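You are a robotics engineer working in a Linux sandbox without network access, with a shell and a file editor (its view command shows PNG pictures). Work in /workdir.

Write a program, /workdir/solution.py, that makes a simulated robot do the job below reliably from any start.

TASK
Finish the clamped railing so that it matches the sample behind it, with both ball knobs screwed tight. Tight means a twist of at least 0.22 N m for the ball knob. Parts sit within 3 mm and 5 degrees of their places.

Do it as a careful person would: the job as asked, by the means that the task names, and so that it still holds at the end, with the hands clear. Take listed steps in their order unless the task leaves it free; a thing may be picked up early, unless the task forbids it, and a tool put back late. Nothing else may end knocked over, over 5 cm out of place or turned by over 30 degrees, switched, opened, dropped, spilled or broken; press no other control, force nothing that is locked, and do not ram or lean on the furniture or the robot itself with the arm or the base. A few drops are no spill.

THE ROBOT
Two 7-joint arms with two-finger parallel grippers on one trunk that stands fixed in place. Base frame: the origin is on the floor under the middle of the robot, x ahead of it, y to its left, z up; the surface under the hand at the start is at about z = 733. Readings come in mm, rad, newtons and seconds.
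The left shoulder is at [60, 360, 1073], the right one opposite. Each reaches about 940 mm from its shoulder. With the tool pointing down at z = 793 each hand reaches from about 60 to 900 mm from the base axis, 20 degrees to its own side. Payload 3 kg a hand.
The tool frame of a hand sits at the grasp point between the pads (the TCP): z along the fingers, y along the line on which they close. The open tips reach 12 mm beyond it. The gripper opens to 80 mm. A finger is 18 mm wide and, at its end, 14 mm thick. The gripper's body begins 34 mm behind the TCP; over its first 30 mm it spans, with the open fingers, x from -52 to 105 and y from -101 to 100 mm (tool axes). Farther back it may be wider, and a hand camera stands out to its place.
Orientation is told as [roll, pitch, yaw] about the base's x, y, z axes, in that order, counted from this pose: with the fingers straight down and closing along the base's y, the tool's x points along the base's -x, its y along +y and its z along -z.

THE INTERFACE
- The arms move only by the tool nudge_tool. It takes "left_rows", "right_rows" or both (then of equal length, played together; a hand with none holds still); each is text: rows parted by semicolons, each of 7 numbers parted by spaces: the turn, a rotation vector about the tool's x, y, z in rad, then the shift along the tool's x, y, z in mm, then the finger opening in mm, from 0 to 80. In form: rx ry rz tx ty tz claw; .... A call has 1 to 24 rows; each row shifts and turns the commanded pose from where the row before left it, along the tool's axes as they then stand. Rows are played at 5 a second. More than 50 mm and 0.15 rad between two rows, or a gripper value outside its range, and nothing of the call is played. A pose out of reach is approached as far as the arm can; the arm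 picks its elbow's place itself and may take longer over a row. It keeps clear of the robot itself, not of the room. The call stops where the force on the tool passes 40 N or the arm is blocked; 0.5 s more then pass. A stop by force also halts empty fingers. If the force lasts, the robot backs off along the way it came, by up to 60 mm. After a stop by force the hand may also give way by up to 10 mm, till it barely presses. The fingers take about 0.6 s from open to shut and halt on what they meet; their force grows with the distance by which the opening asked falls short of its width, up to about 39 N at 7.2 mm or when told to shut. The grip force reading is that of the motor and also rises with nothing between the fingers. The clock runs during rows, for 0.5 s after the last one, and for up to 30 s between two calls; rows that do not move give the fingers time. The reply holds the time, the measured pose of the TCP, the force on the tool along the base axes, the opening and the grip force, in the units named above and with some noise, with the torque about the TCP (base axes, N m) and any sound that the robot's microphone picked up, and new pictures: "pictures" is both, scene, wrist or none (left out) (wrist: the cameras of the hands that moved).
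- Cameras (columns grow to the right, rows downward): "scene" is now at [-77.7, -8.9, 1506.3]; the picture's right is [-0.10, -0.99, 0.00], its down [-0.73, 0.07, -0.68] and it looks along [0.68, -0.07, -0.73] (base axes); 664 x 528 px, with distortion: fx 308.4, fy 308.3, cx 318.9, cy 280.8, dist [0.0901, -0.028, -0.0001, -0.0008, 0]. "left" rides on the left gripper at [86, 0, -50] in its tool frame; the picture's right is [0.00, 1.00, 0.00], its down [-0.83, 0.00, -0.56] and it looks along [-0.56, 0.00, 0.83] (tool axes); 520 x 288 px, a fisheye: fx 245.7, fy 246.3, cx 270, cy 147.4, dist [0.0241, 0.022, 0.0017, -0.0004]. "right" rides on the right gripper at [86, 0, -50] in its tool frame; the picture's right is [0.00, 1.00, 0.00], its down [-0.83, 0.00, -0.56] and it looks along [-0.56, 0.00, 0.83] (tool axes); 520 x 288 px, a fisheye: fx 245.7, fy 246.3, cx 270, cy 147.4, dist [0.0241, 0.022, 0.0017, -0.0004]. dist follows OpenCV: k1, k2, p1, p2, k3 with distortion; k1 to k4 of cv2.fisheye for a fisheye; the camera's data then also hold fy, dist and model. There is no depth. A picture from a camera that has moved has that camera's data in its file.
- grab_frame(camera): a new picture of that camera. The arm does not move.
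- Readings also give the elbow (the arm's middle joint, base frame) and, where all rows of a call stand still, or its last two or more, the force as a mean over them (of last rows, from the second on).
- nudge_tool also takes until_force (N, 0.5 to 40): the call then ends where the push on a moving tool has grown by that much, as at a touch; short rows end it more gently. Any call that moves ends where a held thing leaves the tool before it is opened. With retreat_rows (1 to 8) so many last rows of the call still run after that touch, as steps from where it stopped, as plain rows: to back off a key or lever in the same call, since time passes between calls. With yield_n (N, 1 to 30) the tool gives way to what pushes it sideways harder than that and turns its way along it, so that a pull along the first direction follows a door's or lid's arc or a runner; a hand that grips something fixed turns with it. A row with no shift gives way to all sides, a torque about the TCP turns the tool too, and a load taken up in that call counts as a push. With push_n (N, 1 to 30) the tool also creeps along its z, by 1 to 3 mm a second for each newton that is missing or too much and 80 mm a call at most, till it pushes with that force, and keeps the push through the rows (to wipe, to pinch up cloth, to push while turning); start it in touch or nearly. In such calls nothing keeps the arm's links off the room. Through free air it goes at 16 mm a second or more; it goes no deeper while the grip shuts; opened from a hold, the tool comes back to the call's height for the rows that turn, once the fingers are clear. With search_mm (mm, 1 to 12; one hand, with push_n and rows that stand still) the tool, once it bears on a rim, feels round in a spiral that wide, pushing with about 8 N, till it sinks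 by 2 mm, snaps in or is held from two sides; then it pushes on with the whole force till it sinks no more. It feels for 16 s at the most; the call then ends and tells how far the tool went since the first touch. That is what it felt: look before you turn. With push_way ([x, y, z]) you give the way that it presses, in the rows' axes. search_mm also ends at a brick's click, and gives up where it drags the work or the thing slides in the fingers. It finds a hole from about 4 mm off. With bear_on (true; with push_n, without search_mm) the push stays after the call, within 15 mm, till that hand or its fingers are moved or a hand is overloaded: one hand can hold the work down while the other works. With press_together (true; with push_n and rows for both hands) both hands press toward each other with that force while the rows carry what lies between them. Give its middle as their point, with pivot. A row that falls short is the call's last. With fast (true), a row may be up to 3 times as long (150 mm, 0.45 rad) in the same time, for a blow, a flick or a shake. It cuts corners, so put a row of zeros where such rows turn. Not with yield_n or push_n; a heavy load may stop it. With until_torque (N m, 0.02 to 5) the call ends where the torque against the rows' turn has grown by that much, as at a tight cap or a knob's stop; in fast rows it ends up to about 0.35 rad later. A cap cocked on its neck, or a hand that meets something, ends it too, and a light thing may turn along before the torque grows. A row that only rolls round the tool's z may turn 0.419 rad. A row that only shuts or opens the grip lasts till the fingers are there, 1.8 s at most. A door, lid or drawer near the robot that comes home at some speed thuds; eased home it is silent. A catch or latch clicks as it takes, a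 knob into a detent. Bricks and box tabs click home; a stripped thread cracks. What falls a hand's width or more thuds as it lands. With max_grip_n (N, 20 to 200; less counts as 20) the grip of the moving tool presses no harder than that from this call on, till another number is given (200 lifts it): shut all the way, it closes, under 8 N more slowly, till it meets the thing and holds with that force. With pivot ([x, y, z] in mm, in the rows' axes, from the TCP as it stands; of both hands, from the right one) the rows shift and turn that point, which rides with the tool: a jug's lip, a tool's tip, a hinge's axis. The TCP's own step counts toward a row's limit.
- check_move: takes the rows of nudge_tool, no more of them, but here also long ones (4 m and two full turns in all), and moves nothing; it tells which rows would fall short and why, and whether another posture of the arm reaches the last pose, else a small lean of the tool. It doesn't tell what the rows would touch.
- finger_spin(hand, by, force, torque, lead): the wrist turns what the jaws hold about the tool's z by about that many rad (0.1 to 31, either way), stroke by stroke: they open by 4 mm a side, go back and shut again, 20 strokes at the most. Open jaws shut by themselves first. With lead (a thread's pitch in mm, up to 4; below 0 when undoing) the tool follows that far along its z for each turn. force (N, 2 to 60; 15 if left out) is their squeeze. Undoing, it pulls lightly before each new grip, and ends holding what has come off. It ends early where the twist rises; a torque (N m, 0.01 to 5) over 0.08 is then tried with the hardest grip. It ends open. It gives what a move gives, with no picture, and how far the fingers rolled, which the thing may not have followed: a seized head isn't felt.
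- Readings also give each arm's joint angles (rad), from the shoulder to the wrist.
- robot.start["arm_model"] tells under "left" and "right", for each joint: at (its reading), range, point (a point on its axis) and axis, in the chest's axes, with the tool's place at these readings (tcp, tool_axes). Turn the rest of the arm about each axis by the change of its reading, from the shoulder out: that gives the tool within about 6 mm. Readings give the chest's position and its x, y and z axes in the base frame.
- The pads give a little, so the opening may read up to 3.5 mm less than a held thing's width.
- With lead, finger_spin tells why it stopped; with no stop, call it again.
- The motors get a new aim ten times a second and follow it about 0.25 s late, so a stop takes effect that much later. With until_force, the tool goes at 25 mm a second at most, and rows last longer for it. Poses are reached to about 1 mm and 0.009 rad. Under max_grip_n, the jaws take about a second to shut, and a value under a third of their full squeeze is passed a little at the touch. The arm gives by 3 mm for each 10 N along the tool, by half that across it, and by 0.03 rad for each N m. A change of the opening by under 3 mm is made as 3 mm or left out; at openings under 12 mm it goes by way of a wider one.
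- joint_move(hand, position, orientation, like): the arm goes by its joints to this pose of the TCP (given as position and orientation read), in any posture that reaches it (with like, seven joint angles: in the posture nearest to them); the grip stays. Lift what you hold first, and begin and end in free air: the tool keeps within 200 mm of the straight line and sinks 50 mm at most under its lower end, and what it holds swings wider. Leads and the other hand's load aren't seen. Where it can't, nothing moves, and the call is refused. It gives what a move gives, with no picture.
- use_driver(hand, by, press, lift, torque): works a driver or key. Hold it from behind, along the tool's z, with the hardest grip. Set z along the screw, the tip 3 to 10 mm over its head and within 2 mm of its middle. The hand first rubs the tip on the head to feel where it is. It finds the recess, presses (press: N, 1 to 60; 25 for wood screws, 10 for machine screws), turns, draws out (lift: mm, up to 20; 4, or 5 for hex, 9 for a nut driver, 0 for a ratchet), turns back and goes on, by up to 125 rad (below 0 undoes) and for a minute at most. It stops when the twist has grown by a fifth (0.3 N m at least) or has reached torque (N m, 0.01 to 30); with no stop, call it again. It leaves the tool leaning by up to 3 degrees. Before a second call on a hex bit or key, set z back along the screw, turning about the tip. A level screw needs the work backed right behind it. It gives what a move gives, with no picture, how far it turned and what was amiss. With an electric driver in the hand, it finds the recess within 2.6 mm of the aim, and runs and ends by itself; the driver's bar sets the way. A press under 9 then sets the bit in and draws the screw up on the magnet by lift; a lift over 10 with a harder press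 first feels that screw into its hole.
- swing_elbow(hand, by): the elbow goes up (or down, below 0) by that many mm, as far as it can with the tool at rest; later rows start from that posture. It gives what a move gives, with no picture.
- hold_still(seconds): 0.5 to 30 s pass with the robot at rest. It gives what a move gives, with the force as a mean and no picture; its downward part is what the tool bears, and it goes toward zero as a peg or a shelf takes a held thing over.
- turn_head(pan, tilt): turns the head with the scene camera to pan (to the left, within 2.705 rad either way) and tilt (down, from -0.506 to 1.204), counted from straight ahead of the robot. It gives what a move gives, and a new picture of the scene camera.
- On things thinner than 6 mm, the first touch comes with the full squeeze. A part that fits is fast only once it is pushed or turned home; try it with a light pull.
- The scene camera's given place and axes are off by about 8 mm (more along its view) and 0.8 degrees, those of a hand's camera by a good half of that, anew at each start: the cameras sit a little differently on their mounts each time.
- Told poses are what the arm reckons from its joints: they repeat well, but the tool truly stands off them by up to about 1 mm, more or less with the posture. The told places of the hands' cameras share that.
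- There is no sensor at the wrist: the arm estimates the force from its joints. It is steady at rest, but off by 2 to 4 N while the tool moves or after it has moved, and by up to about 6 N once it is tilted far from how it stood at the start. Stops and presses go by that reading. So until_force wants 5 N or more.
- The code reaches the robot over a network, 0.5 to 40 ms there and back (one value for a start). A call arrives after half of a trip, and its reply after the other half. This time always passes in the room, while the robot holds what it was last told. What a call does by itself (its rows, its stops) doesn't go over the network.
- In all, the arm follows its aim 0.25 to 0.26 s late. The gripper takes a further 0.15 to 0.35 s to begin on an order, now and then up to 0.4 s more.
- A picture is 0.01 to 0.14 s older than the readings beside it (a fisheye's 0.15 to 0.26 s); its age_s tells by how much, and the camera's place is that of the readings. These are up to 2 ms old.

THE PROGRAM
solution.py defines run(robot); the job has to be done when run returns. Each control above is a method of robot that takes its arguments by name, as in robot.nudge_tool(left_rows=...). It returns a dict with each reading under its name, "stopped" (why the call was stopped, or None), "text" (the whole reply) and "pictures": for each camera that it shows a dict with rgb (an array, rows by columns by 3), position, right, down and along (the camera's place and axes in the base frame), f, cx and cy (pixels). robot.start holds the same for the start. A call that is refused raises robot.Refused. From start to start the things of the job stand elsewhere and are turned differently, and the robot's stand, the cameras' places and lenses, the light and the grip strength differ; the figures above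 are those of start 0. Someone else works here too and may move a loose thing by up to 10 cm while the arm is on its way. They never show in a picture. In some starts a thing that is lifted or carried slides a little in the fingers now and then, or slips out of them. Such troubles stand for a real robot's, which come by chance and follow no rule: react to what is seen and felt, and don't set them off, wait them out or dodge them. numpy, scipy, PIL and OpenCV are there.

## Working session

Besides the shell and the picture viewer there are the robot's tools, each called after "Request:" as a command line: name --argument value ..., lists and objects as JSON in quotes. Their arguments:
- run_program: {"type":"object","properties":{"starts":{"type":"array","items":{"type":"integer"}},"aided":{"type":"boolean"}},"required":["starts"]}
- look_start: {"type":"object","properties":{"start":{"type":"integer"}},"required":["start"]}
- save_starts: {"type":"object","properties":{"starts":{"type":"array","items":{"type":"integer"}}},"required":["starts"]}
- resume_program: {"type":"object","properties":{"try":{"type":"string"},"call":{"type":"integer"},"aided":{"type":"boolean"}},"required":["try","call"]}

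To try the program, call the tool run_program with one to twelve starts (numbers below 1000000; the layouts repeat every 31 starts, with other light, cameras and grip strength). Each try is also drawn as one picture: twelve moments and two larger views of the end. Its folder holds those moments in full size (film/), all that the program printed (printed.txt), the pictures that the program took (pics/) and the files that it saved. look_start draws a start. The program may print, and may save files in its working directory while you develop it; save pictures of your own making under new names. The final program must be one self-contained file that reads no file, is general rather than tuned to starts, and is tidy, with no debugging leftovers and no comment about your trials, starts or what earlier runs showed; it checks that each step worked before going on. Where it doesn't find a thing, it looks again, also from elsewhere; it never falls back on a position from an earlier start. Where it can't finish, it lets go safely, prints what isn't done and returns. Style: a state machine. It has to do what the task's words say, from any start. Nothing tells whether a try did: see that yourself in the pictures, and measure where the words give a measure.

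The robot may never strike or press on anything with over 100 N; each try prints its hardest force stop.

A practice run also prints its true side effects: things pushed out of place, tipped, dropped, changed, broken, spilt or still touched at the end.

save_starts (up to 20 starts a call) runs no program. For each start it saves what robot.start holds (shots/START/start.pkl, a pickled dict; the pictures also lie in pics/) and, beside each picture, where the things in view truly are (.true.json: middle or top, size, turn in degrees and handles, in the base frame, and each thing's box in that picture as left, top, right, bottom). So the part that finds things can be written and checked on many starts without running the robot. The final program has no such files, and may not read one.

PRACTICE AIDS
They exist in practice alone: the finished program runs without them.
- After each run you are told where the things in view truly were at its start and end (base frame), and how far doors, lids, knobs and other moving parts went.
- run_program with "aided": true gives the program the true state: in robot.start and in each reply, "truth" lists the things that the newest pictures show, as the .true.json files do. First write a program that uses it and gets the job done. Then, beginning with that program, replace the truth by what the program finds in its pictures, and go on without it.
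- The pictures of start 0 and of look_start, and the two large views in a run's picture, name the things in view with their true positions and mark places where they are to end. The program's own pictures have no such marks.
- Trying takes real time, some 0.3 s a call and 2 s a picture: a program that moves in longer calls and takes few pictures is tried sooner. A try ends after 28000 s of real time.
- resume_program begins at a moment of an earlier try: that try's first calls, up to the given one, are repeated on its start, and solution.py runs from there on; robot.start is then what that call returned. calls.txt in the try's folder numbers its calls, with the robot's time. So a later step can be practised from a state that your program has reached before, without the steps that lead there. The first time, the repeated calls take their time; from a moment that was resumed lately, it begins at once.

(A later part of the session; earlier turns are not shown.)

```bash
cd /workdir; cat dev/src/06*
```

```text
# ---------------------------------------------------------------- ways to grip a part

@dataclass(eq=False)
class Grip:
    """The tool's pose in a part's axes, the width between the pads, and how much this grip is liked."""
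    tool: np.ndarray
    width: float
    merit: float
    pitch: float
    along: float
    skew: float = 0.0


def skewing(along, skew):
    """A turn of a lying part about the upright through a place on its axis."""
    return pose(along * UP, turn([skew, 0, 0])) @ pose(-along * UP)


def clear_of_body(shape, tool):
    points = carried(inverse(tool), shape.edges[:, 0])
    return not ((points > HAND_BODY[:, :1] - 3) & (points < HAND_BODY[:, 1:] + 3)).all(-1).any()


def grips_on(shape, choices, back=2.0, turns=(0, 180), skews=(0,), to_shape=np.eye(4)):
    """Grips at places along a part's axis, pitched toward its foot, that keep the hand off the part."""
    grips = []
    for (along, degrees, merit), spin, skew in itertools.product(choices, np.radians(turns), np.radians(skews)):
        pitch = np.radians(degrees)
        square = pose(along * UP, turn([0, -np.pi / 2 - pitch, 0]) @ yawed(np.pi + spin)) @ pose(-back * UP)
        tool = to_shape @ skewing(along, skew) @ square
        if clear_of_body(shape, tool):
            points = carried(inverse(tool), shape.edges[:, 0])
            between = points[(np.abs(points[:, 0]) < 10.5) & (points[:, 2] < 12), 1]
            tool = tool @ pose([0, (between.min() + between.max()) / 2, 0])
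            grips.append(Grip(tool, np.ptp(between), merit - back / 15 - abs(skew), pitch, along, skew))
    return grips


def baluster_grips(shape, places):
    """The usual grips on a baluster; for where it lies hemmed in, shallow ones and skew ones that may turn it."""
    crosswise = [(along, degrees, merit - abs(degrees) / 100) for along, merit in places for degrees in range(-30, 31, 15)]
    usual = grips_on(shape, crosswise + [(71, 45, 0), (-71, -45, -0.5), (71, 60, 0), (71, 75, 0), (71, 90, 0.2)])
    steep = [choice for choice in crosswise if abs(choice[1]) < 20]
    return usual, grips_on(shape, crosswise, 6.0), grips_on(shape, steep, 5.0, skews=(-32, -20, 20, 32))


GRIPS, SPARE_GRIPS, SKEW_GRIPS = {}, {}, {}
GRIPS[VASE], SPARE_GRIPS[VASE], SKEW_GRIPS[VASE] = baluster_grips(VASE, [(-31, 0.3), (0, 0), (36, 0), (71, -0.3), (-71, -0.3)])
GRIPS[BOBBIN], SPARE_GRIPS[BOBBIN], SKEW_GRIPS[BOBBIN] = baluster_grips(BOBBIN, [(0, 0.3), (42, 0), (71, -0.3)])
RIGHTING_GRIPS = grips_on(KNOB, [(0, 65, 0.3)], turns=[0]) + grips_on(KNOB, [(0, 35, 0.3)], turns=[180])
GRIPS[KNOB] = grips_on(KNOB, [(0, degrees, degrees / 180) for degrees in (50, 75, 90)]) + RIGHTING_GRIPS
SPARE_GRIPS[KNOB] = [grip for back in (2.0, 6.0) for grip in grips_on(
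    KNOB, [(0, degrees, -1) for degrees in range(-22, 45, 11)], back, range(0, 360, 30))]
GRIPS[RAIL] = grips_on(RAIL, [(along, degrees, -abs(along) / 60 - abs(degrees) / 40)
                              for along in range(-60, 61, 20) for degrees in (0, -10, 10, -20, 20, -30, 30)],
                       to_shape=pose(rotation=np.array([[0, 0, 1], [0, -1, 0], [1, 0, 0]])))
SAME_POSES = {BOBBIN: [pose(), pose(rotation=turn([np.pi, 0, 0]))], RAIL: [pose(), pose(rotation=yawed(np.pi))]}
GAPS = (2.5, 4, 7, 12)


@dataclass(eq=False)
class Press(Grip):
    """Fingertips set on a lying baluster, or behind its end; width is their opening.

    track is how far it can roll under them, lead how far they gain on it for each mm that it rolls,
    and slides whether they can take it toward its foot and toward its head.
    """
    track: float = 0.0
    lead: float = 1.0
    slides: tuple = (False, False)


FINGERS_DOWN, LEANS = turn([0, -np.pi / 2, 0]), np.arange(-6, 7) / 8


def presses_on(shape, places):
    """The farther the fingers lean, the squarer they have to stand to the baluster; a neck gives most hold for a drag."""
    presses = []
    for (along, radius), (yaw, pitch) in itertools.product(places, grid(np.arange(24) * np.pi / 12, LEANS)):
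        neck, askew, across = radius < 10, abs(np.sin(2 * yaw)), abs(np.cos(yaw))
        if abs(pitch) < (0.8 if askew < 0.1 and neck else 0.6 if askew < 0.6 or neck else 0.3):
            tip = pose([radius, 0, along], turn([yaw, 0, 0]) @ turn([0, pitch, 0]) @ FINGERS_DOWN)
            tool = tip @ pose([9 * np.sign(np.round(tip[0, 0], 3)), 0, -12])
            track = 6.5 + 10 * across if pitch else 10 + 6 * across
            drags = neck or (across < 0.3 and radius > 13)
            merit = neck / 2 - abs(pitch) * (1 + askew)
            presses.append(Press(tool, 0, merit, pitch, along, 0, track, 0.6 if neck else 1, (drags, drags)))
    return [press for press in presses if clear_of_body(shape, press.tool)]


def pushes_on(shape):
    """The back of a finger just behind either end; an open hand reaches farther past what stands beside it."""
    level, pushes = turn([0, -np.arcsin(LYING[shape][1]), 0]), []
    for end, opening, side, skew, pitch in grid((-1, 1), (0, 80), (-1, 1), (-0.25, 0, 0.25), LEANS):
        tip = pose(end * 94 * UP, level @ turn([side * np.pi / 2 + skew, 0, 0]) @ turn([0, pitch, 0]) @ FINGERS_DOWN)
        tool = tip @ pose([0, end * side * (opening / 2 + 14), -7])
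        pushes.append(Press(tool, opening, 0.3 - abs(pitch) - 2 * abs(skew), pitch, end * 94, skew, slides=(end > 0, end < 0)))
    return pushes


PRESSES = {VASE: presses_on(VASE, [(-31, 17), (37, 7.5), (68, 13)]) + pushes_on(VASE),
           BOBBIN: presses_on(BOBBIN, [(0, 14), (42, 8), (-42, 8)]) + pushes_on(BOBBIN)}


def fitting_grips(seat):
    """The grips with which a part can be put into its seat."""
    grips, up = GRIPS[seat.shape], seat.local[2, 2]
    if seat.shape is KNOB:
        return [g for g in grips if g.pitch > 1.5]
    return grips if seat.shape is RAIL else [g for g in grips if up * g.along > 60 and up * g.pitch > 0.5]


def upright(at):
    return np.abs(at[..., 2, 2]) > 0.8


def lying_baluster(part):
    return part.shape in BALUSTERS and not upright(part.pose)


def rolls(part):
    return part.shape in BALUSTERS and abs(part.pose[2, 2]) < 0.25


def spun_level(at):
    """A round part's pose, spun about its axis till its x axis points as far up as it can."""
    return at @ pose(rotation=yawed(np.arctan2(at[..., 2, 1], at[..., 2, 0])))


def spins(shape, at, coarse=False):
    """The turns about its axis by which a grip on a part can be shifted."""
    if not shape.round:
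        degrees = [0]
    elif upright(at).all():
        degrees = np.arange(0, 360, 45 if coarse else 10)
    else:
        degrees = [0] if coarse else np.arange(-30, 31, 6)
    return pose(rotation=yawed(np.radians(degrees)))


def off_table(tools):
    """Draws tools back along their fingers, by a few mm at most, till the tips clear the table."""
    tips = carried(tools, grid([-9, 9], [-30, 30], [12]))[..., 2].min(-1)
    back = np.clip((TABLE + 3.5 - tips) / np.maximum(-tools[..., 2, 2], 0.3), 0, 6)
    return shifted(tools, -back[..., None] * tools[..., :3, 2])


def way_out(tools):
    """The steepest way up in the plane of the pads."""
    return unit(UP - tools[..., :3, 1] * tools[..., 2, 1, None])


def footprint(shape, poses):
    """A part's points, brought down to where anything that stands beside it is met."""
    return carried(poses, shape.cloud) * [1, 1, 0] + (TABLE + 12) * UP


@dataclass
class Hold:
    """A hand at a grip on a part."""
    hand: str
    grip: Grip
    part_pose: np.ndarray
    tool: np.ndarray
    opening: float
    score: float


GOOD, FAIR, POOR = 1.0, 0.5, -1.0


def best_score(holds):
    return max((hold.score for hold in holds), default=-np.inf)


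class Planner:
    """Finds holds on parts, and free spots on the table from which a part can be fitted."""
    MOST_FAILURES = 3

    def __init__(self, arms):
        self.arms, self.failed = arms, []

    @staticmethod
    def ease(tools, width, terrain):
        """How far hands may be off before they touch anything, and the opening that allows most."""
        ease, opening = np.zeros(len(tools)), np.zeros(len(tools))
        left = np.flatnonzero((tools[:, 2, 2] < -0.45) & (terrain.room(carried(tools, finger_cloud(width + 5))) > 0))
        body = carried(tools[left], BODY_CLOUD)
        body_room = np.minimum(terrain.room(body), 2 * (body[..., 2].min(1, initial=np.inf) - TABLE - 2))
        for gap in np.minimum(GAPS, (80 - width) / 2):
            fingers = terrain.room(carried(tools[left], finger_cloud(width + 2 * gap)))
            room = np.minimum(np.minimum(fingers, body_room), gap)
            better = room > ease[left]
            ease[left[better]], opening[left[better]] = room[better], width + 2 * gap
        return ease, opening

    def rate(self, hand, tools, ease, terrain, lift):
        """Scores for tool poses that the arm reaches, also lift mm higher; minus infinity for the others."""
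        arm, scores = self.arms[hand], np.full(len(tools), -np.inf)
        ease = np.minimum(ease, terrain.room(carried(tools, BUMPS[hand])))
        left = np.flatnonzero((ease > 0) & (np.linalg.norm(place(tools) - arm.shoulder, axis=1) < 1000))
        if len(left):
            joints, slack = arm.solve(tools[left])
            above, miss = arm.approach(joints, shifted(tools[left], lift * UP), 4)
            slack = np.where(miss < 1, np.minimum(slack, arm.slack(above)), -1)
            room = terrain.link_room(arm.links(joints)) - LINK_GAP
            good = (slack > 0.04) & (room > 2)
            merit = (np.log(ease[left]) + 0.7 * np.log(np.clip(slack, 0.01, 0.4) / 0.4) + 0.5 * np.log(np.clip(room, 1, 25) / 25)
                     - np.abs(tools[left, 2, 1]) - 0.1 * np.abs(joints[:, [2, 4, 6]]).sum(1))
            scores[left[good]] = merit[good]
        failures = sum(np.abs((tools - tool) * [50, 50, 50, 1]).max((1, 2)) < 20 for who, tool in self.failed if who == hand)
        return np.where(failures < self.MOST_FAILURES, scores - 0.8 * failures, -np.inf)

    def holds(self, shape, at, terrain, grips=None, hands=HANDS, each=1):
        """The best hold or holds of each hand with each grip on a part at a pose, best first."""
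        starts = at @ np.array(SAME_POSES.get(shape, [pose()]))
        starts = spun_level(starts) if shape.round else starts
        grips = GRIPS[shape] if grips is None else grips
        poses = (starts[:, None] @ spins(shape, at)).reshape(-1, 4, 4)
        tools = off_table(poses @ np.array([grip.tool for grip in grips])[:, None])
        ease, opening = np.swapaxes([self.ease(t, grip.width, terrain) for t, grip in zip(tools, grips)], 0, 1)
        holds = []
        for hand in hands:
            scores = self.rate(hand, tools.reshape(-1, 4, 4), ease.ravel(), terrain, 35).reshape(ease.shape)
            holds += [Hold(hand, grip, poses[k], tools[g, k], opening[g, k], scores[g, k] + grip.merit)
                      for g, grip in enumerate(grips) for k in np.argsort(-scores[g])[:each] if scores[g, k] > -np.inf]
        return sorted(holds, key=lambda hold: -hold.score)

    def best_at(self, hold, shape, spots, terrain):
        """The best score of a hold's hand and grip on a part at each of some spots."""
        turns = spins(shape, spots, coarse=True)
        tools = off_table(spots[:, None] @ turns @ hold.grip.tool).reshape(-1, 4, 4)
        ease = self.ease(tools, hold.grip.width, terrain)[0]
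        return self.rate(hold.hand, tools, ease * (ease >= 4), terrain, 35).reshape(len(spots), -1).max(1)

    def picks(self, part, terrain):
        """The holds on a loose part; the spare ones too where the usual ones are poor."""
        holds = self.holds(part.shape, part.pose, terrain)
        if best_score(holds) < GOOD and part.shape in SPARE_GRIPS and not upright(part.pose):
            holds += self.holds(part.shape, part.pose, terrain, SPARE_GRIPS[part.shape])
        return sorted(holds, key=lambda hold: -hold.score)

    def all_picks(self, part, terrain):
        """The picks on a loose part; where they are poor, also skew ones, best with room for the part to turn square."""
        holds = self.picks(part, terrain)
        if best_score(holds) <= FAIR and rolls(part):
            for hold in self.holds(part.shape, part.pose, terrain, SKEW_GRIPS[part.shape]):
                square = footprint(part.shape, hold.part_pose @ skewing(hold.grip.along, hold.grip.skew))
                holds.append(hold if terrain.room(square) else replace(hold, score=hold.score - 0.7))
        return sorted(holds, key=lambda hold: -hold.score)

    @staticmethod
    def free_spots(shape, lying, frame, terrain):
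        """Resting poses on the table before the frame, with room round the part; and that room."""
        yaws = range(0, 360, 30) if lying else [0] if shape is KNOB else [-30, -15, 0, 15, 30, 150, 165, 180, 195, 210]
        x, y, yaw = grid(np.arange(-400, 401, 40), np.arange(80, 340, 30), np.radians(yaws)).T
        spots = frame @ shifted(resting(shape, x, y, yaw, lying), -place(frame)[2] * UP)
        clouds = footprint(shape, spots)
        room = terrain.room(clouds)
        local = carried(inverse(frame), clouds)
        free = (room >= 20) & (np.abs(local[..., 0]).max(1) < 470) & (local[..., 1].max(1) < 350)
        return spots[free], room[free]

    def stations(self, part, lying, holds, fits, frame, terrain):
        """Pairs of a hold and a spot to put the part with it, best where one of the fits takes it up again."""
        spots, room = self.free_spots(part.shape, lying, frame, terrain)
        if not len(spots):
            return []
        later = np.max([self.best_at(fit, part.shape, spots, terrain) + fit.score for fit in fits] + [0 * room - 20], axis=0)
        later += np.log(room) - np.linalg.norm(place(spots) - place(part.pose), axis=1) / 600
        options, useful = [], []
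        for hold in (hold for hold in holds if useful.count(hold.hand) < 4):
            near = np.linalg.norm(place(spots)[:, :2] - self.arms[hold.hand].shoulder[:2], axis=1) < 800
            best = np.argsort(np.where(near, -later, np.inf))[:200]
            scores = self.best_at(hold, part.shape, spots[best], terrain) + later[best] + 3 * hold.score
            options += [(scores[k], hold, spots[best[k]]) for k in np.argsort(-scores)[:12] if scores[k] > -np.inf]
            useful += [hold.hand] * bool(scores.max() > -np.inf)
        return [option[1:] for option in sorted(options, key=lambda option: -option[0])]

    def way_stations(self, part, holds, fits, frame, terrain):
        """Stations for a part; a toppled knob that no hold stands up is laid where another does."""
        found = self.stations(part, part.shape in BALUSTERS, holds, fits, frame, terrain)
        if found or part.shape is not KNOB:
            return found
        righting = [Hold(hand, grip, part.pose, grip.tool, 80, 0) for hand in HANDS for grip in RIGHTING_GRIPS]
        return self.stations(part, True, holds, righting, frame, terrain)


class Shoving:
    """Plans how fingertips that press on a lying baluster bring it to a better place.

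    The baluster slides lengthwise with them, and rolls crosswise by half of their way.
    Its places are cells, counted in steps along and across it.
    """
    CELL, SPAN, COSTS = np.array([[12], [6]]), np.array([26, 14]), np.array([0.04, 0.09])

    def __init__(self, planner, part, terrain):
        self.planner, self.part, self.terrain, self.grips = planner, part, terrain, PRESSES[part.shape]
        self.tools = spun_level(part.pose) @ np.array([grip.tool for grip in self.grips])
        across = unit(np.cross(part.pose[:3, 2], UP))
        self.ways = self.CELL * np.array([np.cross(UP, across), across])
        self.tracks, self.backs, self.forths = np.array([(press.track, *press.slides) for press in self.grips]).T
        self.clouds = carried(self.tools, np.array([np.concatenate([finger_cloud(p.width), BODY_CLOUD]) for p in self.grips]))
        self.scores = {}

    def moved(self, cell):
        return shifted(self.part.pose, cell @ self.ways)

    def jam(self, cell, within=np.inf):
        """How many of the baluster's points, within some distance of its middle, would be close to other things."""
        points = footprint(self.part.shape, self.moved(cell))[np.abs(self.part.shape.cloud[:, 2]) < within]
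        return (self.terrain.room(points[:, None]) < 2.5).sum()

    def presses(self, cell):
        """The score of each hand with each press when the fingertips are at a cell."""
        if cell not in self.scores:
            tools = shifted(self.tools, cell @ self.ways)
            ease = np.minimum(self.terrain.room(self.clouds + cell @ self.ways), 12)
            scores = np.array([self.planner.rate(hand, tools, ease * (ease > 1), self.terrain, 35) for hand in HANDS])
            self.scores[cell] = scores + [grip.merit for grip in self.grips]
        return self.scores[cell]

    def along(self, path):
        """The fingertips' cells as the baluster goes through some cells in one stroke, and the presses' scores."""
        rolled = path[:, 1] - (path[:, 1].max() + path[:, 1].min()) / 2
        cells = path + rolled[:, None] * [0, 1]
        scores = np.min([self.presses(tuple(cell)) for cell in cells], axis=0)
        slid = np.diff(path[:, 0])
        able = (self.tracks >= np.ptp(rolled) * self.CELL[1]) & (-self.backs <= slid.min()) & (slid.max() <= self.forths)
        return cells, np.where(able, scores, -np.inf)

    def paths(self, least):
        """Chains of cells to where the best pick scores over least, the most worthwhile first."""
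        queue, done = [(0.0, True, ((0, 0),))], set()
        while queue:
            cost, going_on, path = heapq.heappop(queue)
            cell = path[-1]
            if not going_on:
                yield np.array(path)
            elif cell not in done:
                done.add(cell)
                score = best_score(self.planner.picks(Thing(self.part.shape, self.moved(cell)), self.terrain))
                if score > least and any(cell):
                    heapq.heappush(queue, (cost + 2 * max(GOOD + 0.5 - score, 0), False, path))
                for step in itertools.product((-1, 0, 1), repeat=2):
                    beside = (cell[0] + step[0], cell[1] + step[1])
                    if beside not in done and (np.abs(beside) <= self.SPAN).all() and self.jam(beside) <= self.jam(cell):
                        press = self.along(np.array([cell, beside]))[1].max()
                        if press > -np.inf:
                            toil = np.abs(step) @ self.COSTS * (1 + max(GOOD - press, 0) / 2)
                            heapq.heappush(queue, (cost + toil, True, path + (beside,)))

    def strokes(self, path):
        """Holds that go along all of a path, each with the fingers' way from there and the baluster's shift.

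        Flat fingertips start short of the baluster's top; an edge, which would squeeze it out there, starts on it.
        """
        cells, scores = self.along(path)
        for h, k in zip(*np.unravel_index(np.argsort(-scores, axis=None)[:10], scores.shape)):
            if scores[h, k] > -np.inf:
                press = self.grips[k]
                start = shifted(self.tools[k], cells[0] @ self.ways * (press.track >= 10))
                yield (Hold(HANDS[h], press, self.part.pose, start, press.width, scores[h, k]),
                       path[1:] * [1, 1 + press.lead] @ self.ways, path[-1] @ self.ways)

    def first_strokes(self, least):
        """The strokes with which a way to a better place can begin, the best ways and the longest strokes first."""
        tried = set()
        for path in itertools.islice(self.paths(least), 12):
            for count in range(min(len(path), 9), 1, -1):
                if path[:count].tobytes() not in tried:
                    tried.add(path[:count].tobytes())
                    yield from self.strokes(path[:count])

    def grazing_strokes(self):
        """Long strokes that run an end of the baluster against what stands beside it, which turns it straight."""
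        for count, sense in itertools.product(range(10, 3, -1), (1, -1)):
            path = np.outer(np.arange(count), (sense, 0))
            if self.jam(path[-1]) > self.jam(path[0]) and all(self.jam(cell, 45) <= self.jam(path[0], 45) for cell in path):
                yield from self.strokes(path)
```

```bash
cd /workdir; cat dev/src/09* dev/src/10*
```

```text
# ---------------------------------------------------------------- what to do next

@dataclass
class Step:
    """A hold on a part and what for: to fit it into a seat, to shove it, or else to lay it aside.

    Where the arm would come to the hold in a bad posture, start is a pose and a posture to come from.
    """
    part: Thing
    hold: Hold
    seat: Seat = None
    stroke: np.ndarray = None
    shift: np.ndarray = None
    start: tuple = None


def approach_stops(tool):
    """Where the tool pauses on its way down to a pose: high over it, just clear of the part, and there."""
    near = shifted(tool, 30 * way_out(tool))
    return [shifted(near, 65 * UP), near, tool]


class Tactics:
    """Offers next steps, the most useful first."""
    FEW_SHOVES, MOST_SHOVES = 7, 22

    def __init__(self, scene, planner):
        self.scene, self.planner = scene, planner

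    def later_terrain(self, part, seats):
        """The terrain, without one part, once some seats are filled."""
        return self.scene.terrain(part, [Thing(s.shape, self.scene.frame @ s.local) for s in seats if not s.part])

    def finished_terrain(self, part):
        return self.later_terrain(part, [seat for seat in self.scene.seats if seat.stage == 0])

    def fits(self, part, seat):
        """The holds with which a part goes into a seat when its turn has come."""
        terrain = self.later_terrain(part, [other for other in self.scene.seats if other.stage < seat.stage])
        return self.planner.holds(seat.shape, self.scene.frame @ seat.local, terrain, fitting_grips(seat))

    def next_fits(self, part):
        """The best few holds that take a part into any empty seat of its shape, scored by the worst seat."""
        seats = [seat for seat in self.scene.seats if seat.shape is part.shape and seat.part in (None, part)]
        tables = [{(fit.hand, fit.grip): fit for fit in self.fits(part, seat)} for seat in seats]
        fits = [replace(fit, score=min(table[key].score if key in table else -3 for table in tables))
                for key, fit in tables[0].items() if part.shape not in BALUSTERS or abs(fit.grip.pitch) < 0.9]
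        return sorted(fits, key=lambda fit: -fit.score)[:6]

    def lying_on(self, part):
        """The balusters that are propped up on a part."""
        propped = [other for other in self.scene.loose if other is not part and lying_baluster(other)
                   and other.pose[2, 3] > max(part.pose[2, 3], TABLE + 16) + 4]
        return [other for other in propped if Terrain([other]).room(carried(part.pose, part.shape.skin)) < 2.5]

    def way_free(self, part, terrain):
        """The space that the best way of getting hold of a part takes, with any shoves before it; None if there is no way."""
        places = part.pose[None]
        if rolls(part) and best_score(self.planner.all_picks(part, terrain)) <= FAIR:
            shoving = Shoving(self.planner, part, terrain)
            places = shoving.moved(next(shoving.paths(-np.inf), np.zeros((1, 2))))
        for hold in self.planner.all_picks(Thing(part.shape, places[-1]), terrain):
            return np.concatenate([*footprint(part.shape, places), carried(hold.tool, hand_cloud(hold.hand, hold.opening))])
        return None

    def in_the_way(self, part):
        """The loose parts that keep the hands from a part; or else the fitted balusters, each once, if only they do."""
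        scene = self.scene
        space = self.way_free(part, Terrain(scene.fixtures + scene.fitted()))
        if space is not None:
            return [other for other in scene.loose if other is not part and Terrain([other]).room(space) < 35]
        standing = [seat.part for seat in scene.seats if seat.part and not seat.emptied]
        if standing and scene.open_seats()[0].stage == 0 and self.way_free(part, Terrain(scene.fixtures)) is not None:
            return sorted(standing, key=lambda other: np.linalg.norm(place(other.pose - part.pose)))
        return []

    def hemmed_in(self, part):
        """Whether a part has no fair hold at all, or would lose it once the balusters stand."""
        later = best_score(self.planner.picks(part, self.finished_terrain(part)))
        if later > GOOD:
            return False
        now = best_score(self.planner.picks(part, self.scene.terrain(part)))
        return later < now - 0.2 or lying_baluster(part)

    def direct(self, part, seat, least):
        """Steps that take a part to a seat in one grip."""
        fits = {(fit.hand, fit.grip): fit.score for fit in self.fits(part, seat)}
        picks = self.planner.holds(part.shape, part.pose, self.scene.terrain(part), fitting_grips(seat))
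        scores = [(pick.score + fits[pick.hand, pick.grip], pick) for pick in picks
                  if min(pick.score, fits.get((pick.hand, pick.grip), -np.inf) + 1) > least]
        return [(score, Step(part, pick, seat)) for score, pick in scores]

    def aside(self, part, picks):
        """Steps that lay a part where it is easy to fit from."""
        pairs = self.planner.way_stations(part, picks, self.next_fits(part), self.scene.frame, self.finished_terrain(part))
        return [Step(part, hold) for hold in {id(hold): hold for hold, _ in pairs}.values()]

    def freeing(self, part):
        """Steps that get a part out of where it lies: by a grip, by shoving it, or by clearing its neighbours."""
        for other in self.lying_on(part):
            yield from self.freeing(other)
        terrain = self.scene.terrain(part)
        picks = self.planner.all_picks(part, terrain)
        shoving = Shoving(self.planner, part, terrain) if rolls(part) and part.shoves < self.MOST_SHOVES else None
        score = best_score(picks)
        least = FAIR if part.shoves < self.FEW_SHOVES else POOR
        if score > least:
            yield from self.aside(part, picks)
        if shoving:
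            yield from (Step(part, hold, None, *ways) for hold, *ways in shoving.first_strokes(max(score + 0.4, POOR)))
        for other in self.in_the_way(part):
            yield from self.aside(other, self.planner.picks(other, self.scene.terrain(other)))
        if shoving and score < POOR:
            yield from (Step(part, hold, None, *ways) for hold, *ways in shoving.grazing_strokes())
        if score <= least:
            yield from self.aside(part, picks)

    def steps(self):
        seats = self.scene.open_seats()
        due = [part for part in self.scene.loose if any(seat.shape is part.shape for seat in seats)]
        if seats[0].stage == 0:
            hemmed = [part for part in self.scene.loose if self.hemmed_in(part)]
            for part in sorted(hemmed, key=lambda part: -best_score(self.planner.picks(part, self.scene.terrain(part)))):
                yield from self.freeing(part)
        for shape in dict.fromkeys(seat.shape for seat in seats):
            parts = [part for part in due if part.shape is shape]
            for least in (GOOD - 0.3, -np.inf):
                for seat in (seat for seat in seats if seat.shape is shape):
                    options = [option for part in parts if not self.lying_on(part) for option in self.direct(part, seat, least)]
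                    yield from (step for _, step in sorted(options, key=lambda option: -option[0])[:6])
                for part in parts:
                    if least == -np.inf or not (upright(part.pose) or part.laid):
                        yield from self.freeing(part)
# ---------------------------------------------------------------- the job, as a state machine

class Job:
    """Each state does a step, checks it and returns the next state; a Setback leads to recover."""
    MOST_SETBACKS, MOST_STEPS, MOST_VAIN_SURVEYS = 30, 70, 3
    HOVER, PRESS_DEPTH = 12.0, 2.5
    PECKS = np.array([(0, 0), (0, 0), (3.5, 0), (-3.5, 0), (0, 3.5), (0, -3.5)])
    SLIPS = grid((0, -10, 10), (0, -0.2, 0.2, -0.45, 0.45, -0.8, 0.8, -1.2, 1.2, -1.6, 1.6))[1:]
    TIGHT_TWIST, THREAD_PITCH = 0.35, 1.25

    def __init__(self, robot):
        self.rig = Rig(robot)
        self.scene, self.planner = Scene(self.rig), Planner(self.rig.arms)
        self.tactics = Tactics(self.scene, self.planner)
        self.step = self.held = self.helper = None
        self.setbacks = self.steps_taken = self.vain_surveys = 0

    # ------------------------------------------------------------ looking

    def study(self):
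        """Finds the frame, calibrates the cameras on it, reads the sample and finds the parts."""
        self.scene.park()
        self.scene.locate()
        views = self.scene.table_views(close_ups=True)
        self.scene.calibrate(views)
        self.scene.read_pattern(views)
        self.scene.take_stock(views)
        return self.survey if self.scene.missing() else self.choose

    def survey(self):
        """Looks over the table again, and from other distances as long as a part is missing."""
        self.scene.park()
        views = []
        for distance in (330, 240, 440):
            views += self.scene.table_views(distance=distance)
            self.scene.take_stock(views)
            if not self.scene.missing():
                break
        return self.choose

    def choose(self):
        scene, rig = self.scene, self.rig
        scene.park()
        self.step = self.helper = None
        self.steps_taken += 1
        if self.steps_taken > self.MOST_STEPS:
            return self.give_up
        view = rig.look("scene")
        if not self.vain_surveys and any(scene.gone(thing, [view]) for thing in scene.loose + scene.fitted()):
            self.vain_surveys += 1
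            return self.survey
        for seat in scene.seats:
            if seat.shape is KNOB and seat.part and not seat.tight:
                return self.return_to_knob
        if not scene.open_seats():
            return self.finish
        terrain = scene.terrain()
        for step in self.tactics.steps():
            if self.feasible(step, terrain):
                self.step, self.vain_surveys = step, 0
                return self.pick if step.stroke is None else self.shove
        self.vain_surveys += 1
        self.planner.failed.clear()
        return self.survey if self.vain_surveys <= self.MOST_VAIN_SURVEYS else self.give_up

    def feasible(self, step, terrain):
        """Whether the arm can do a step, from where it is or else after it has swung round to face the part."""
        rig, hold = self.rig, step.hold
        stops = approach_stops(hold.tool)
        if step.stroke is not None:
            stops += [*shifted(hold.tool, step.stroke), shifted(hold.tool, step.stroke[-1] + 93 * UP)]
        for step.start in (None, rig.facing(hold.hand, hold.tool)):
            if rig.reaches(hold.hand, stops, terrain, opening=hold.opening, start=step.start):
                return True
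        return False

    # ------------------------------------------------------------ taking hold

    def home_in(self):
        """Brings the hand to just over its hold, correcting it by two pictures; gives the hold's tool pose."""
        scene, rig, part, hold = self.scene, self.rig, self.step.part, self.step.hold
        hand, tool, planned = hold.hand, hold.tool, part.pose
        self.planner.failed.append((hand, tool))
        if self.step.start:
            rig.swing(hand, *self.step.start)
        if not rig.travel(hand, approach_stops(tool)[0], scene.terrain(), opening=hold.opening):
            raise Setback(f"there is no way to the {part.shape.name}")
        views = []
        for options in ({"until_force": 15}, {}):
            views.append(rig.look(hand))
            if not scene.refit(part, views):
                raise Setback(f"the {part.shape.name} is no longer where it was")
            self.check_neighbours(part, views[-1])
            if apart(part.shape, part.pose, planned) > 8:
                self.planner.failed.pop()
                return None
            tool = aligning(part.shape, planned, part.pose) @ hold.tool
            if rig.glide(hand, approach_stops(tool)[1], **options):
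                raise Setback(f"the hand met something over the {part.shape.name}")
        return tool

    def check_neighbours(self, part, view):
        """A part that was missed once, as in glare, and then found in the same place is not doubted again."""
        for other in self.scene.loose:
            near = other is not part and np.linalg.norm(place(other.pose) - place(part.pose)) < 250
            if near and not other.doubted and self.scene.gone(other, [view]):
                other.doubted = True
                raise Setback(f"a {other.shape.name} is not seen where it was")

    def pick(self):
        rig, part, hold = self.rig, self.step.part, self.step.hold
        hand, tool = hold.hand, self.home_in()
        if tool is None:
            return self.choose
        if rig.glide(hand, tool, until_force=10) and rig.miss(hand, tool) > 4:
            raise Setback(f"the fingers met something beside the {part.shape.name}")
        rig.grip(hand, *np.arange(hold.opening, hold.grip.width, -5), 0)
        if not rig.holding(hand):
            raise Setback(f"the fingers shut beside the {part.shape.name}")
        self.scene.take(part)
        self.held = inverse(hold.tool) @ hold.part_pose
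        high, near, _ = approach_stops(rig.aims[hand])
        stopped = rig.glide(hand, near, until_force=20) or rig.glide(hand, high)
        if stopped:
            raise Setback(f"the {part.shape.name} did not come up: {stopped}")
        self.measure(self.own_views())
        self.planner.failed.pop()
        return self.carry

    def shove(self):
        """Moves the fingertips on or behind a baluster: it slides lengthwise and rolls crosswise."""
        scene, rig, step, part = self.scene, self.rig, self.step, self.step.part
        hand, start = step.hold.hand, self.home_in()
        if start is None:
            return self.choose
        part.shoves += 1
        if step.hold.grip.track:
            rig.glide(hand, shifted(start, 5 * UP), until_force=15)
            if not rig.glide(hand, shifted(start, -11 * UP), (1.5, 0.05), until_force=8) or rig.miss(hand, start) > 5:
                raise Setback(f"the fingertips did not find the top of the {part.shape.name}")
            start = shifted(rig.aims[hand], -self.PRESS_DEPTH * UP)
        elif rig.glide(hand, start, until_force=10) and rig.miss(hand, start) > 3:
            raise Setback(f"the fingertips did not get behind the {part.shape.name}")
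        arm = rig.arms[hand]
        course = arm.course(shifted(start, np.vstack([np.zeros(3), step.stroke, step.stroke[-1] + 12 * UP])))
        rig.play(hand, [start, *arm.poses(steps_along(course, 4, 0.05))], until_force=20)
        share = np.linalg.norm((place(rig.aims[hand]) - place(start))[:2]) / np.linalg.norm(step.stroke[-1])
        self.rise(hand, 83)
        before, views = part.pose, [rig.look(hand)]
        for lag in (0.9, 0.5, 0):
            part.pose = shifted(before, lag * share * step.shift)
            if scene.refit(part, views, (14, 8, 5, 3, 2), 0.2):
                if apart(part.shape, part.pose, before) > 3:
                    self.planner.failed.pop()
                return self.choose
        raise Setback(f"the {part.shape.name} did not follow the fingertips")

    def own_views(self):
        """A picture of the held part by the hand's camera; of one held askew, also by the head's."""
        hold = self.step.hold
        return [self.rig.look(name) for name in [hold.hand] + ["scene"] * bool(hold.grip.skew)]

    def measure(self, views):
        """Finds how the held part lies in the hand, also after it has slid or swung; False if the views don't tell."""
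        part, hold = self.step.part, self.step.hold
        self.check_held()
        tool, others = views[0].told @ inverse(self.rig.mounts[hold.hand]), self.scene.things()
        ball, skew = part.shape is KNOB, hold.grip.skew
        shift, twist = [1.5, 0.7, 0.3 if ball else 1.5], [0.008, 0.015 if ball else 0.05, 0.1 if skew else 0.008]

        def fitted(slide, swing, roll):
            guess = tool @ pose(rotation=turn([0, swing, roll])) @ self.held @ pose(slide * np.eye(3)[2 * part.shape.round])
            return fit_shape(part.shape, guess, views, others, grip_prior(tool, guess, shift, twist), (8, 5, 3, 2))

        best = max((fitted(0, 0, roll) for roll in np.unique(skew * np.array([0, -0.5, -1, 0.5]))), key=lambda fit: fit.count)
        for slide, swing in self.SLIPS:
            if best.support < 0.72 and not ball:
                fit = fitted(slide, swing, 0)
                best = fit if fit.support > max(0.6, best.support + 0.1) and fit.count > 1.2 * best.count else best
        seen = best.support > 0.55 and best.error < 3 and not (ball and apart(KNOB, best.pose, tool @ self.held) > 4)
        if seen:
            self.held = inverse(tool) @ best.pose
        part.pose = tool @ self.held
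        return seen

    def check_held(self):
        if not self.rig.holding(self.step.hold.hand):
            raise Setback(f"the {self.step.part.shape.name} has left the fingers")

    # ------------------------------------------------------------ putting down

    def grip_in_use(self):
        width = self.rig.width(self.step.hold.hand) + 1
        return replace(self.step.hold.grip, tool=inverse(self.held), width=width, merit=0)

    def carry(self):
        """Takes the part over its seat; if it has none or cannot get there, over a free spot of the table."""
        rig, step, terrain = self.rig, self.step, self.scene.terrain()
        hand, shape, grip = step.hold.hand, step.part.shape, self.grip_in_use()
        load = carried(self.held, shape.cloud)

        def goes_to(goal, lift, tries):
            for hold in self.planner.holds(shape, goal, terrain, [grip], [hand], tries):
                over = shifted(hold.tool, lift * UP)
                if rig.reaches(hand, [over, hold.tool], terrain, load):
                    step.hold = replace(hold, grip=step.hold.grip)
                    return rig.travel(hand, over, terrain, load)
            return False

        if step.seat and goes_to(self.scene.frame @ step.seat.local, step.seat.entry + self.HOVER, 12):
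            return self.fit
        step.seat = None
        stations = self.planner.way_stations(step.part, [replace(step.hold, grip=grip)], self.tactics.next_fits(step.part),
                                             self.scene.frame, self.tactics.finished_terrain(step.part))
        for _, spot in stations:
            if goes_to(spot, 30, 2):
                return self.lay_down
        raise Setback(f"there is no place for the {shape.name}")

    def straighten(self, goal, lift):
        """Moves the hand so that the part hangs lift mm over a pose; gives how far it was off."""
        rig, part, hand = self.rig, self.step.part, self.step.hold.hand
        over = shifted(goal, lift * UP)
        change, off = aligning(part.shape, part.pose, over), apart(part.shape, part.pose, over)
        aim = change @ rig.aims[hand]
        if not self.scene.terrain().room(carried(shifted(aim, -lift * UP), body_cloud(hand))):
            raise Setback(f"the {part.shape.name} lies too far askew in the fingers")
        if off > 0.5 and rig.glide(hand, aim):
            raise Setback(f"the {part.shape.name} met something")
        part.pose = rig.tool(hand) @ self.held
        return off

    def lower(self, height, force):
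        """Lowers the part till it bears; gives how far it then is over a height."""
        rig, part, hand = self.rig, self.step.part, self.step.hold.hand
        rig.glide(hand, shifted(rig.aims[hand], (height - 3 - part.pose[2, 3]) * UP), (5, 0.05), until_force=force)
        self.check_held()
        part.pose = rig.tool(hand) @ self.held
        return part.pose[2, 3] - height

    def let_go(self):
        rig, hand = self.rig, self.step.hold.hand
        rig.grip(hand, rig.width(hand) + 4, max(self.step.hold.opening, rig.width(hand) + 7))
        self.held = None
        high, near, _ = approach_stops(rig.aims[hand])
        if rig.glide(hand, near, until_force=15) or rig.glide(hand, high):
            raise Setback("the hand caught on something as it left")

    def lay_down(self):
        scene, rig, part, hold = self.scene, self.rig, self.step.part, self.step.hold
        self.measure(self.own_views())
        self.straighten(hold.part_pose, 30)
        if self.lower(hold.part_pose[2, 3], 8) > 12:
            raise Setback(f"something is in the way under the {part.shape.name}")
        self.let_go()
        part.pose, part.laid = hold.part_pose, True
        scene.loose.append(part)
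        if not scene.refit(part, [rig.look(hold.hand)]):
            raise Setback(f"the {part.shape.name} did not stay where it was laid")
        return self.choose

    # ------------------------------------------------------------ fitting

    def close_views(self):
        """Pictures of the part in work by the working hand and, where it finds a place to look from, the other."""
        scene, rig, part, hand = self.scene, self.rig, self.step.part, self.step.hold.hand
        views, tool = [rig.look(hand)], rig.tool(hand)
        if self.helper:
            views.append(rig.look(self.helper))
        elif view := scene.side_view(other_hand(hand), part, hand_boxes(tool, 40), tool[:3, 1]):
            self.helper = other_hand(hand)
            views.append(view)
        return scene.anchor(views, None if part in scene.fitted() else part)

    def fit(self):
        """Lines the part up over its seat by sight and lowers it; tries again, and beside, if it stays high."""
        rig, part, seat, hand = self.rig, self.step.part, self.step.seat, self.step.hold.hand
        lift, across = seat.entry + self.HOVER, unit(rig.aims[hand][:3, 1] * [1, 1, 0])
        for peck in self.PECKS @ np.array([np.cross(across, UP), across]):
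            goal = shifted(self.step.hold.part_pose, peck)
            for _ in range(3):
                part.pose = rig.tool(hand) @ self.held
                seen = self.measure(self.close_views())
                if self.straighten(goal, lift) < 5 or not seen:
                    break
            above = self.lower(goal[2, 3], 15 if part.shape is RAIL else 10)
            if part.shape is KNOB and self.on_stud(above):
                return self.screw
            if part.shape is not KNOB and above < 5.5:
                return self.release
            self.rise(hand, goal[2, 3] + lift - (rig.tool(hand) @ self.held)[2, 3])
        raise Setback(f"the {part.shape.name} does not go into its place")

    def on_stud(self, above):
        """Whether the knob has sunk onto the start of its thread; where it bears on the stud's rim, it feels for it."""
        rig, hand = self.rig, self.step.hold.hand
        if not 9 <= above < 17:
            return 3 < above < 9
        before = place(rig.tool(hand))[2]
        felt = rig.play(hand, [], push_n=10, search_mm=5)
        self.check_held()
        return "sank" in (felt or "") and 2 < above - before + place(rig.tool(hand))[2] < 11.5

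    def rise(self, hand, height):
        """Lifts a hand gently; as the force reading jumps when a load comes off, one stop does not end it."""
        goal = shifted(self.rig.aims[hand], height * UP)
        if all(self.rig.glide(hand, goal, until_force=20) for _ in range(3)):
            raise Setback(f"the {hand} hand is caught")

    def confirm(self):
        """Checks by sight that the part sits in its seat."""
        part = self.step.part
        fit = fit_shape(part.shape, part.pose, self.close_views(), self.scene.things(part), near_prior(part.pose, 2, 0.02), (8, 5, 3, 2))
        if fit.support < 0.55 or apart(part.shape, fit.pose, part.pose) > 4:
            raise Setback(f"the {part.shape.name} does not sit in its place")

    def release(self):
        part, seat = self.step.part, self.step.seat
        self.let_go()
        seat.part, part.pose = part, self.scene.frame @ seat.local
        self.confirm()
        return self.choose

    def screw(self):
        """Turns the knob down its stud till the twist has twice reached the mark."""
        rig, part, seat, hand = self.rig, self.step.part, self.step.seat, self.step.hold.hand
        seat.part, part.pose, self.held = part, self.scene.frame @ seat.local, None
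        marks = 0
        for _ in range(10):
            reply = rig.call("finger_spin", hand=hand, by=14, force=15, torque=self.TIGHT_TWIST, lead=self.THREAD_PITCH)
            rig.settle_aim(hand, rig.tool(hand))
            rig.openings[hand] = rig.width(hand)
            why = reply["stopped"] or ""
            marks = marks + 1 if "torque asked" in why else 0
            if marks == 2 or "nothing" in why:
                break
        self.let_go()
        self.confirm()
        if marks < 2:
            raise Setback("the ball knob does not come tight")
        seat.tight = True
        return self.choose

    def return_to_knob(self):
        """Takes a hand back to a knob that is on its stud but not known to be tight."""
        scene, rig = self.scene, self.rig
        seat = next(seat for seat in scene.seats if seat.shape is KNOB and seat.part and not seat.tight)
        for hold in self.planner.holds(KNOB, seat.part.pose, scene.terrain(seat.part), fitting_grips(seat)):
            if rig.reaches(hold.hand, approach_stops(hold.tool), scene.terrain()):
                self.step = Step(seat.part, hold, seat)
                high, _, tool = approach_stops(hold.tool)
                rig.travel(hold.hand, high, scene.terrain(), opening=hold.opening)
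                if rig.glide(hold.hand, tool, until_force=10):
                    raise Setback("the fingers met something beside the ball knob")
                return self.screw
        raise Setback("there is no way back to the ball knob")

    # ------------------------------------------------------------ ending

    def finish(self):
        print("The railing is finished and both ball knobs are tight.")
        return None

    def recover(self, setback):
        print(f"Setback: {setback}.")
        self.setbacks += 1
        if not self.scene.seats:
            return self.study if self.setbacks < 3 else self.give_up
        return self.back_off

    def back_off(self):
        """Puts down what the hand still holds, opens it and lifts it clear."""
        rig, step = self.rig, self.step
        if step:
            hand = step.hold.hand
            rig.grip(hand, rig.openings[hand])
            if self.held is not None and rig.holding(hand):
                step.part.troubles += 1
                if step.part.troubles <= 3:
                    self.rise(hand, 40)
                    if self.helper:
                        rig.park(self.helper, self.scene.terrain())
                    step.seat = self.helper = None
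                    self.measure(self.own_views())
                    return self.carry if step.part.troubles == 1 else self.set_free
                rig.glide(hand, shifted(rig.aims[hand], -400 * UP), until_force=8)
            self.step = self.held = None
            rig.grip(hand, max(rig.width(hand) + 10, 30))
            high, near, _ = approach_stops(rig.aims[hand])
            rig.glide(hand, near, until_force=20) or rig.glide(hand, high, until_force=20)
        return self.survey if self.setbacks < self.MOST_SETBACKS else self.give_up

    def set_free(self):
        """Lowers a part that hangs badly onto a free spot of the table, as it hangs."""
        rig, part, hand, terrain = self.rig, self.step.part, self.step.hold.hand, self.scene.terrain()
        load, start = carried(self.held, part.shape.cloud), rig.aims[hand]
        lowest = carried(start, np.concatenate([load, hand_cloud(hand, 80)]))[:, 2].min()
        spots, room = self.planner.free_spots(part.shape, part.shape in BALUSTERS, self.scene.frame, terrain)
        shifts = np.unique(place(spots[room == room.max(initial=0)]), axis=0) - place(start @ self.held)
        shifts[:, 2] = TABLE + 4 - lowest
        for shift in sorted(shifts, key=np.linalg.norm)[:40]:
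            over, down = shifted(start, shift + 60 * UP), shifted(start, shift)
            if terrain.room(carried(down, np.concatenate([load, hand_cloud(hand, 80)]))) and rig.reaches(hand, [over, down], terrain, load):
                rig.travel(hand, over, terrain, load)
                rig.glide(hand, shifted(down, -7 * UP), (5, 0.05), until_force=8)
                self.let_go()
                return self.survey
        raise Setback(f"there is no free spot for the {part.shape.name}")

    def give_up(self):
        seats = self.scene.seats
        left = [f"a {seat.shape.name} is not in its place" for seat in seats if not seat.part]
        left += ["a ball knob is not tight" for seat in seats if seat.shape is KNOB and seat.part and not seat.tight]
        print("Not done: " + ("; ".join(left) if seats else "the frame and the sample were not made out") + ".")
        try:
            self.scene.park()
        except Setback as setback:
            print(f"The hands are not both clear: {setback}.")
        return None


def run(robot):
    job = Job(robot)
    state = job.study
    while state:
        try:
            state = state()
        except Setback as setback:
            state = job.recover(setback)
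```

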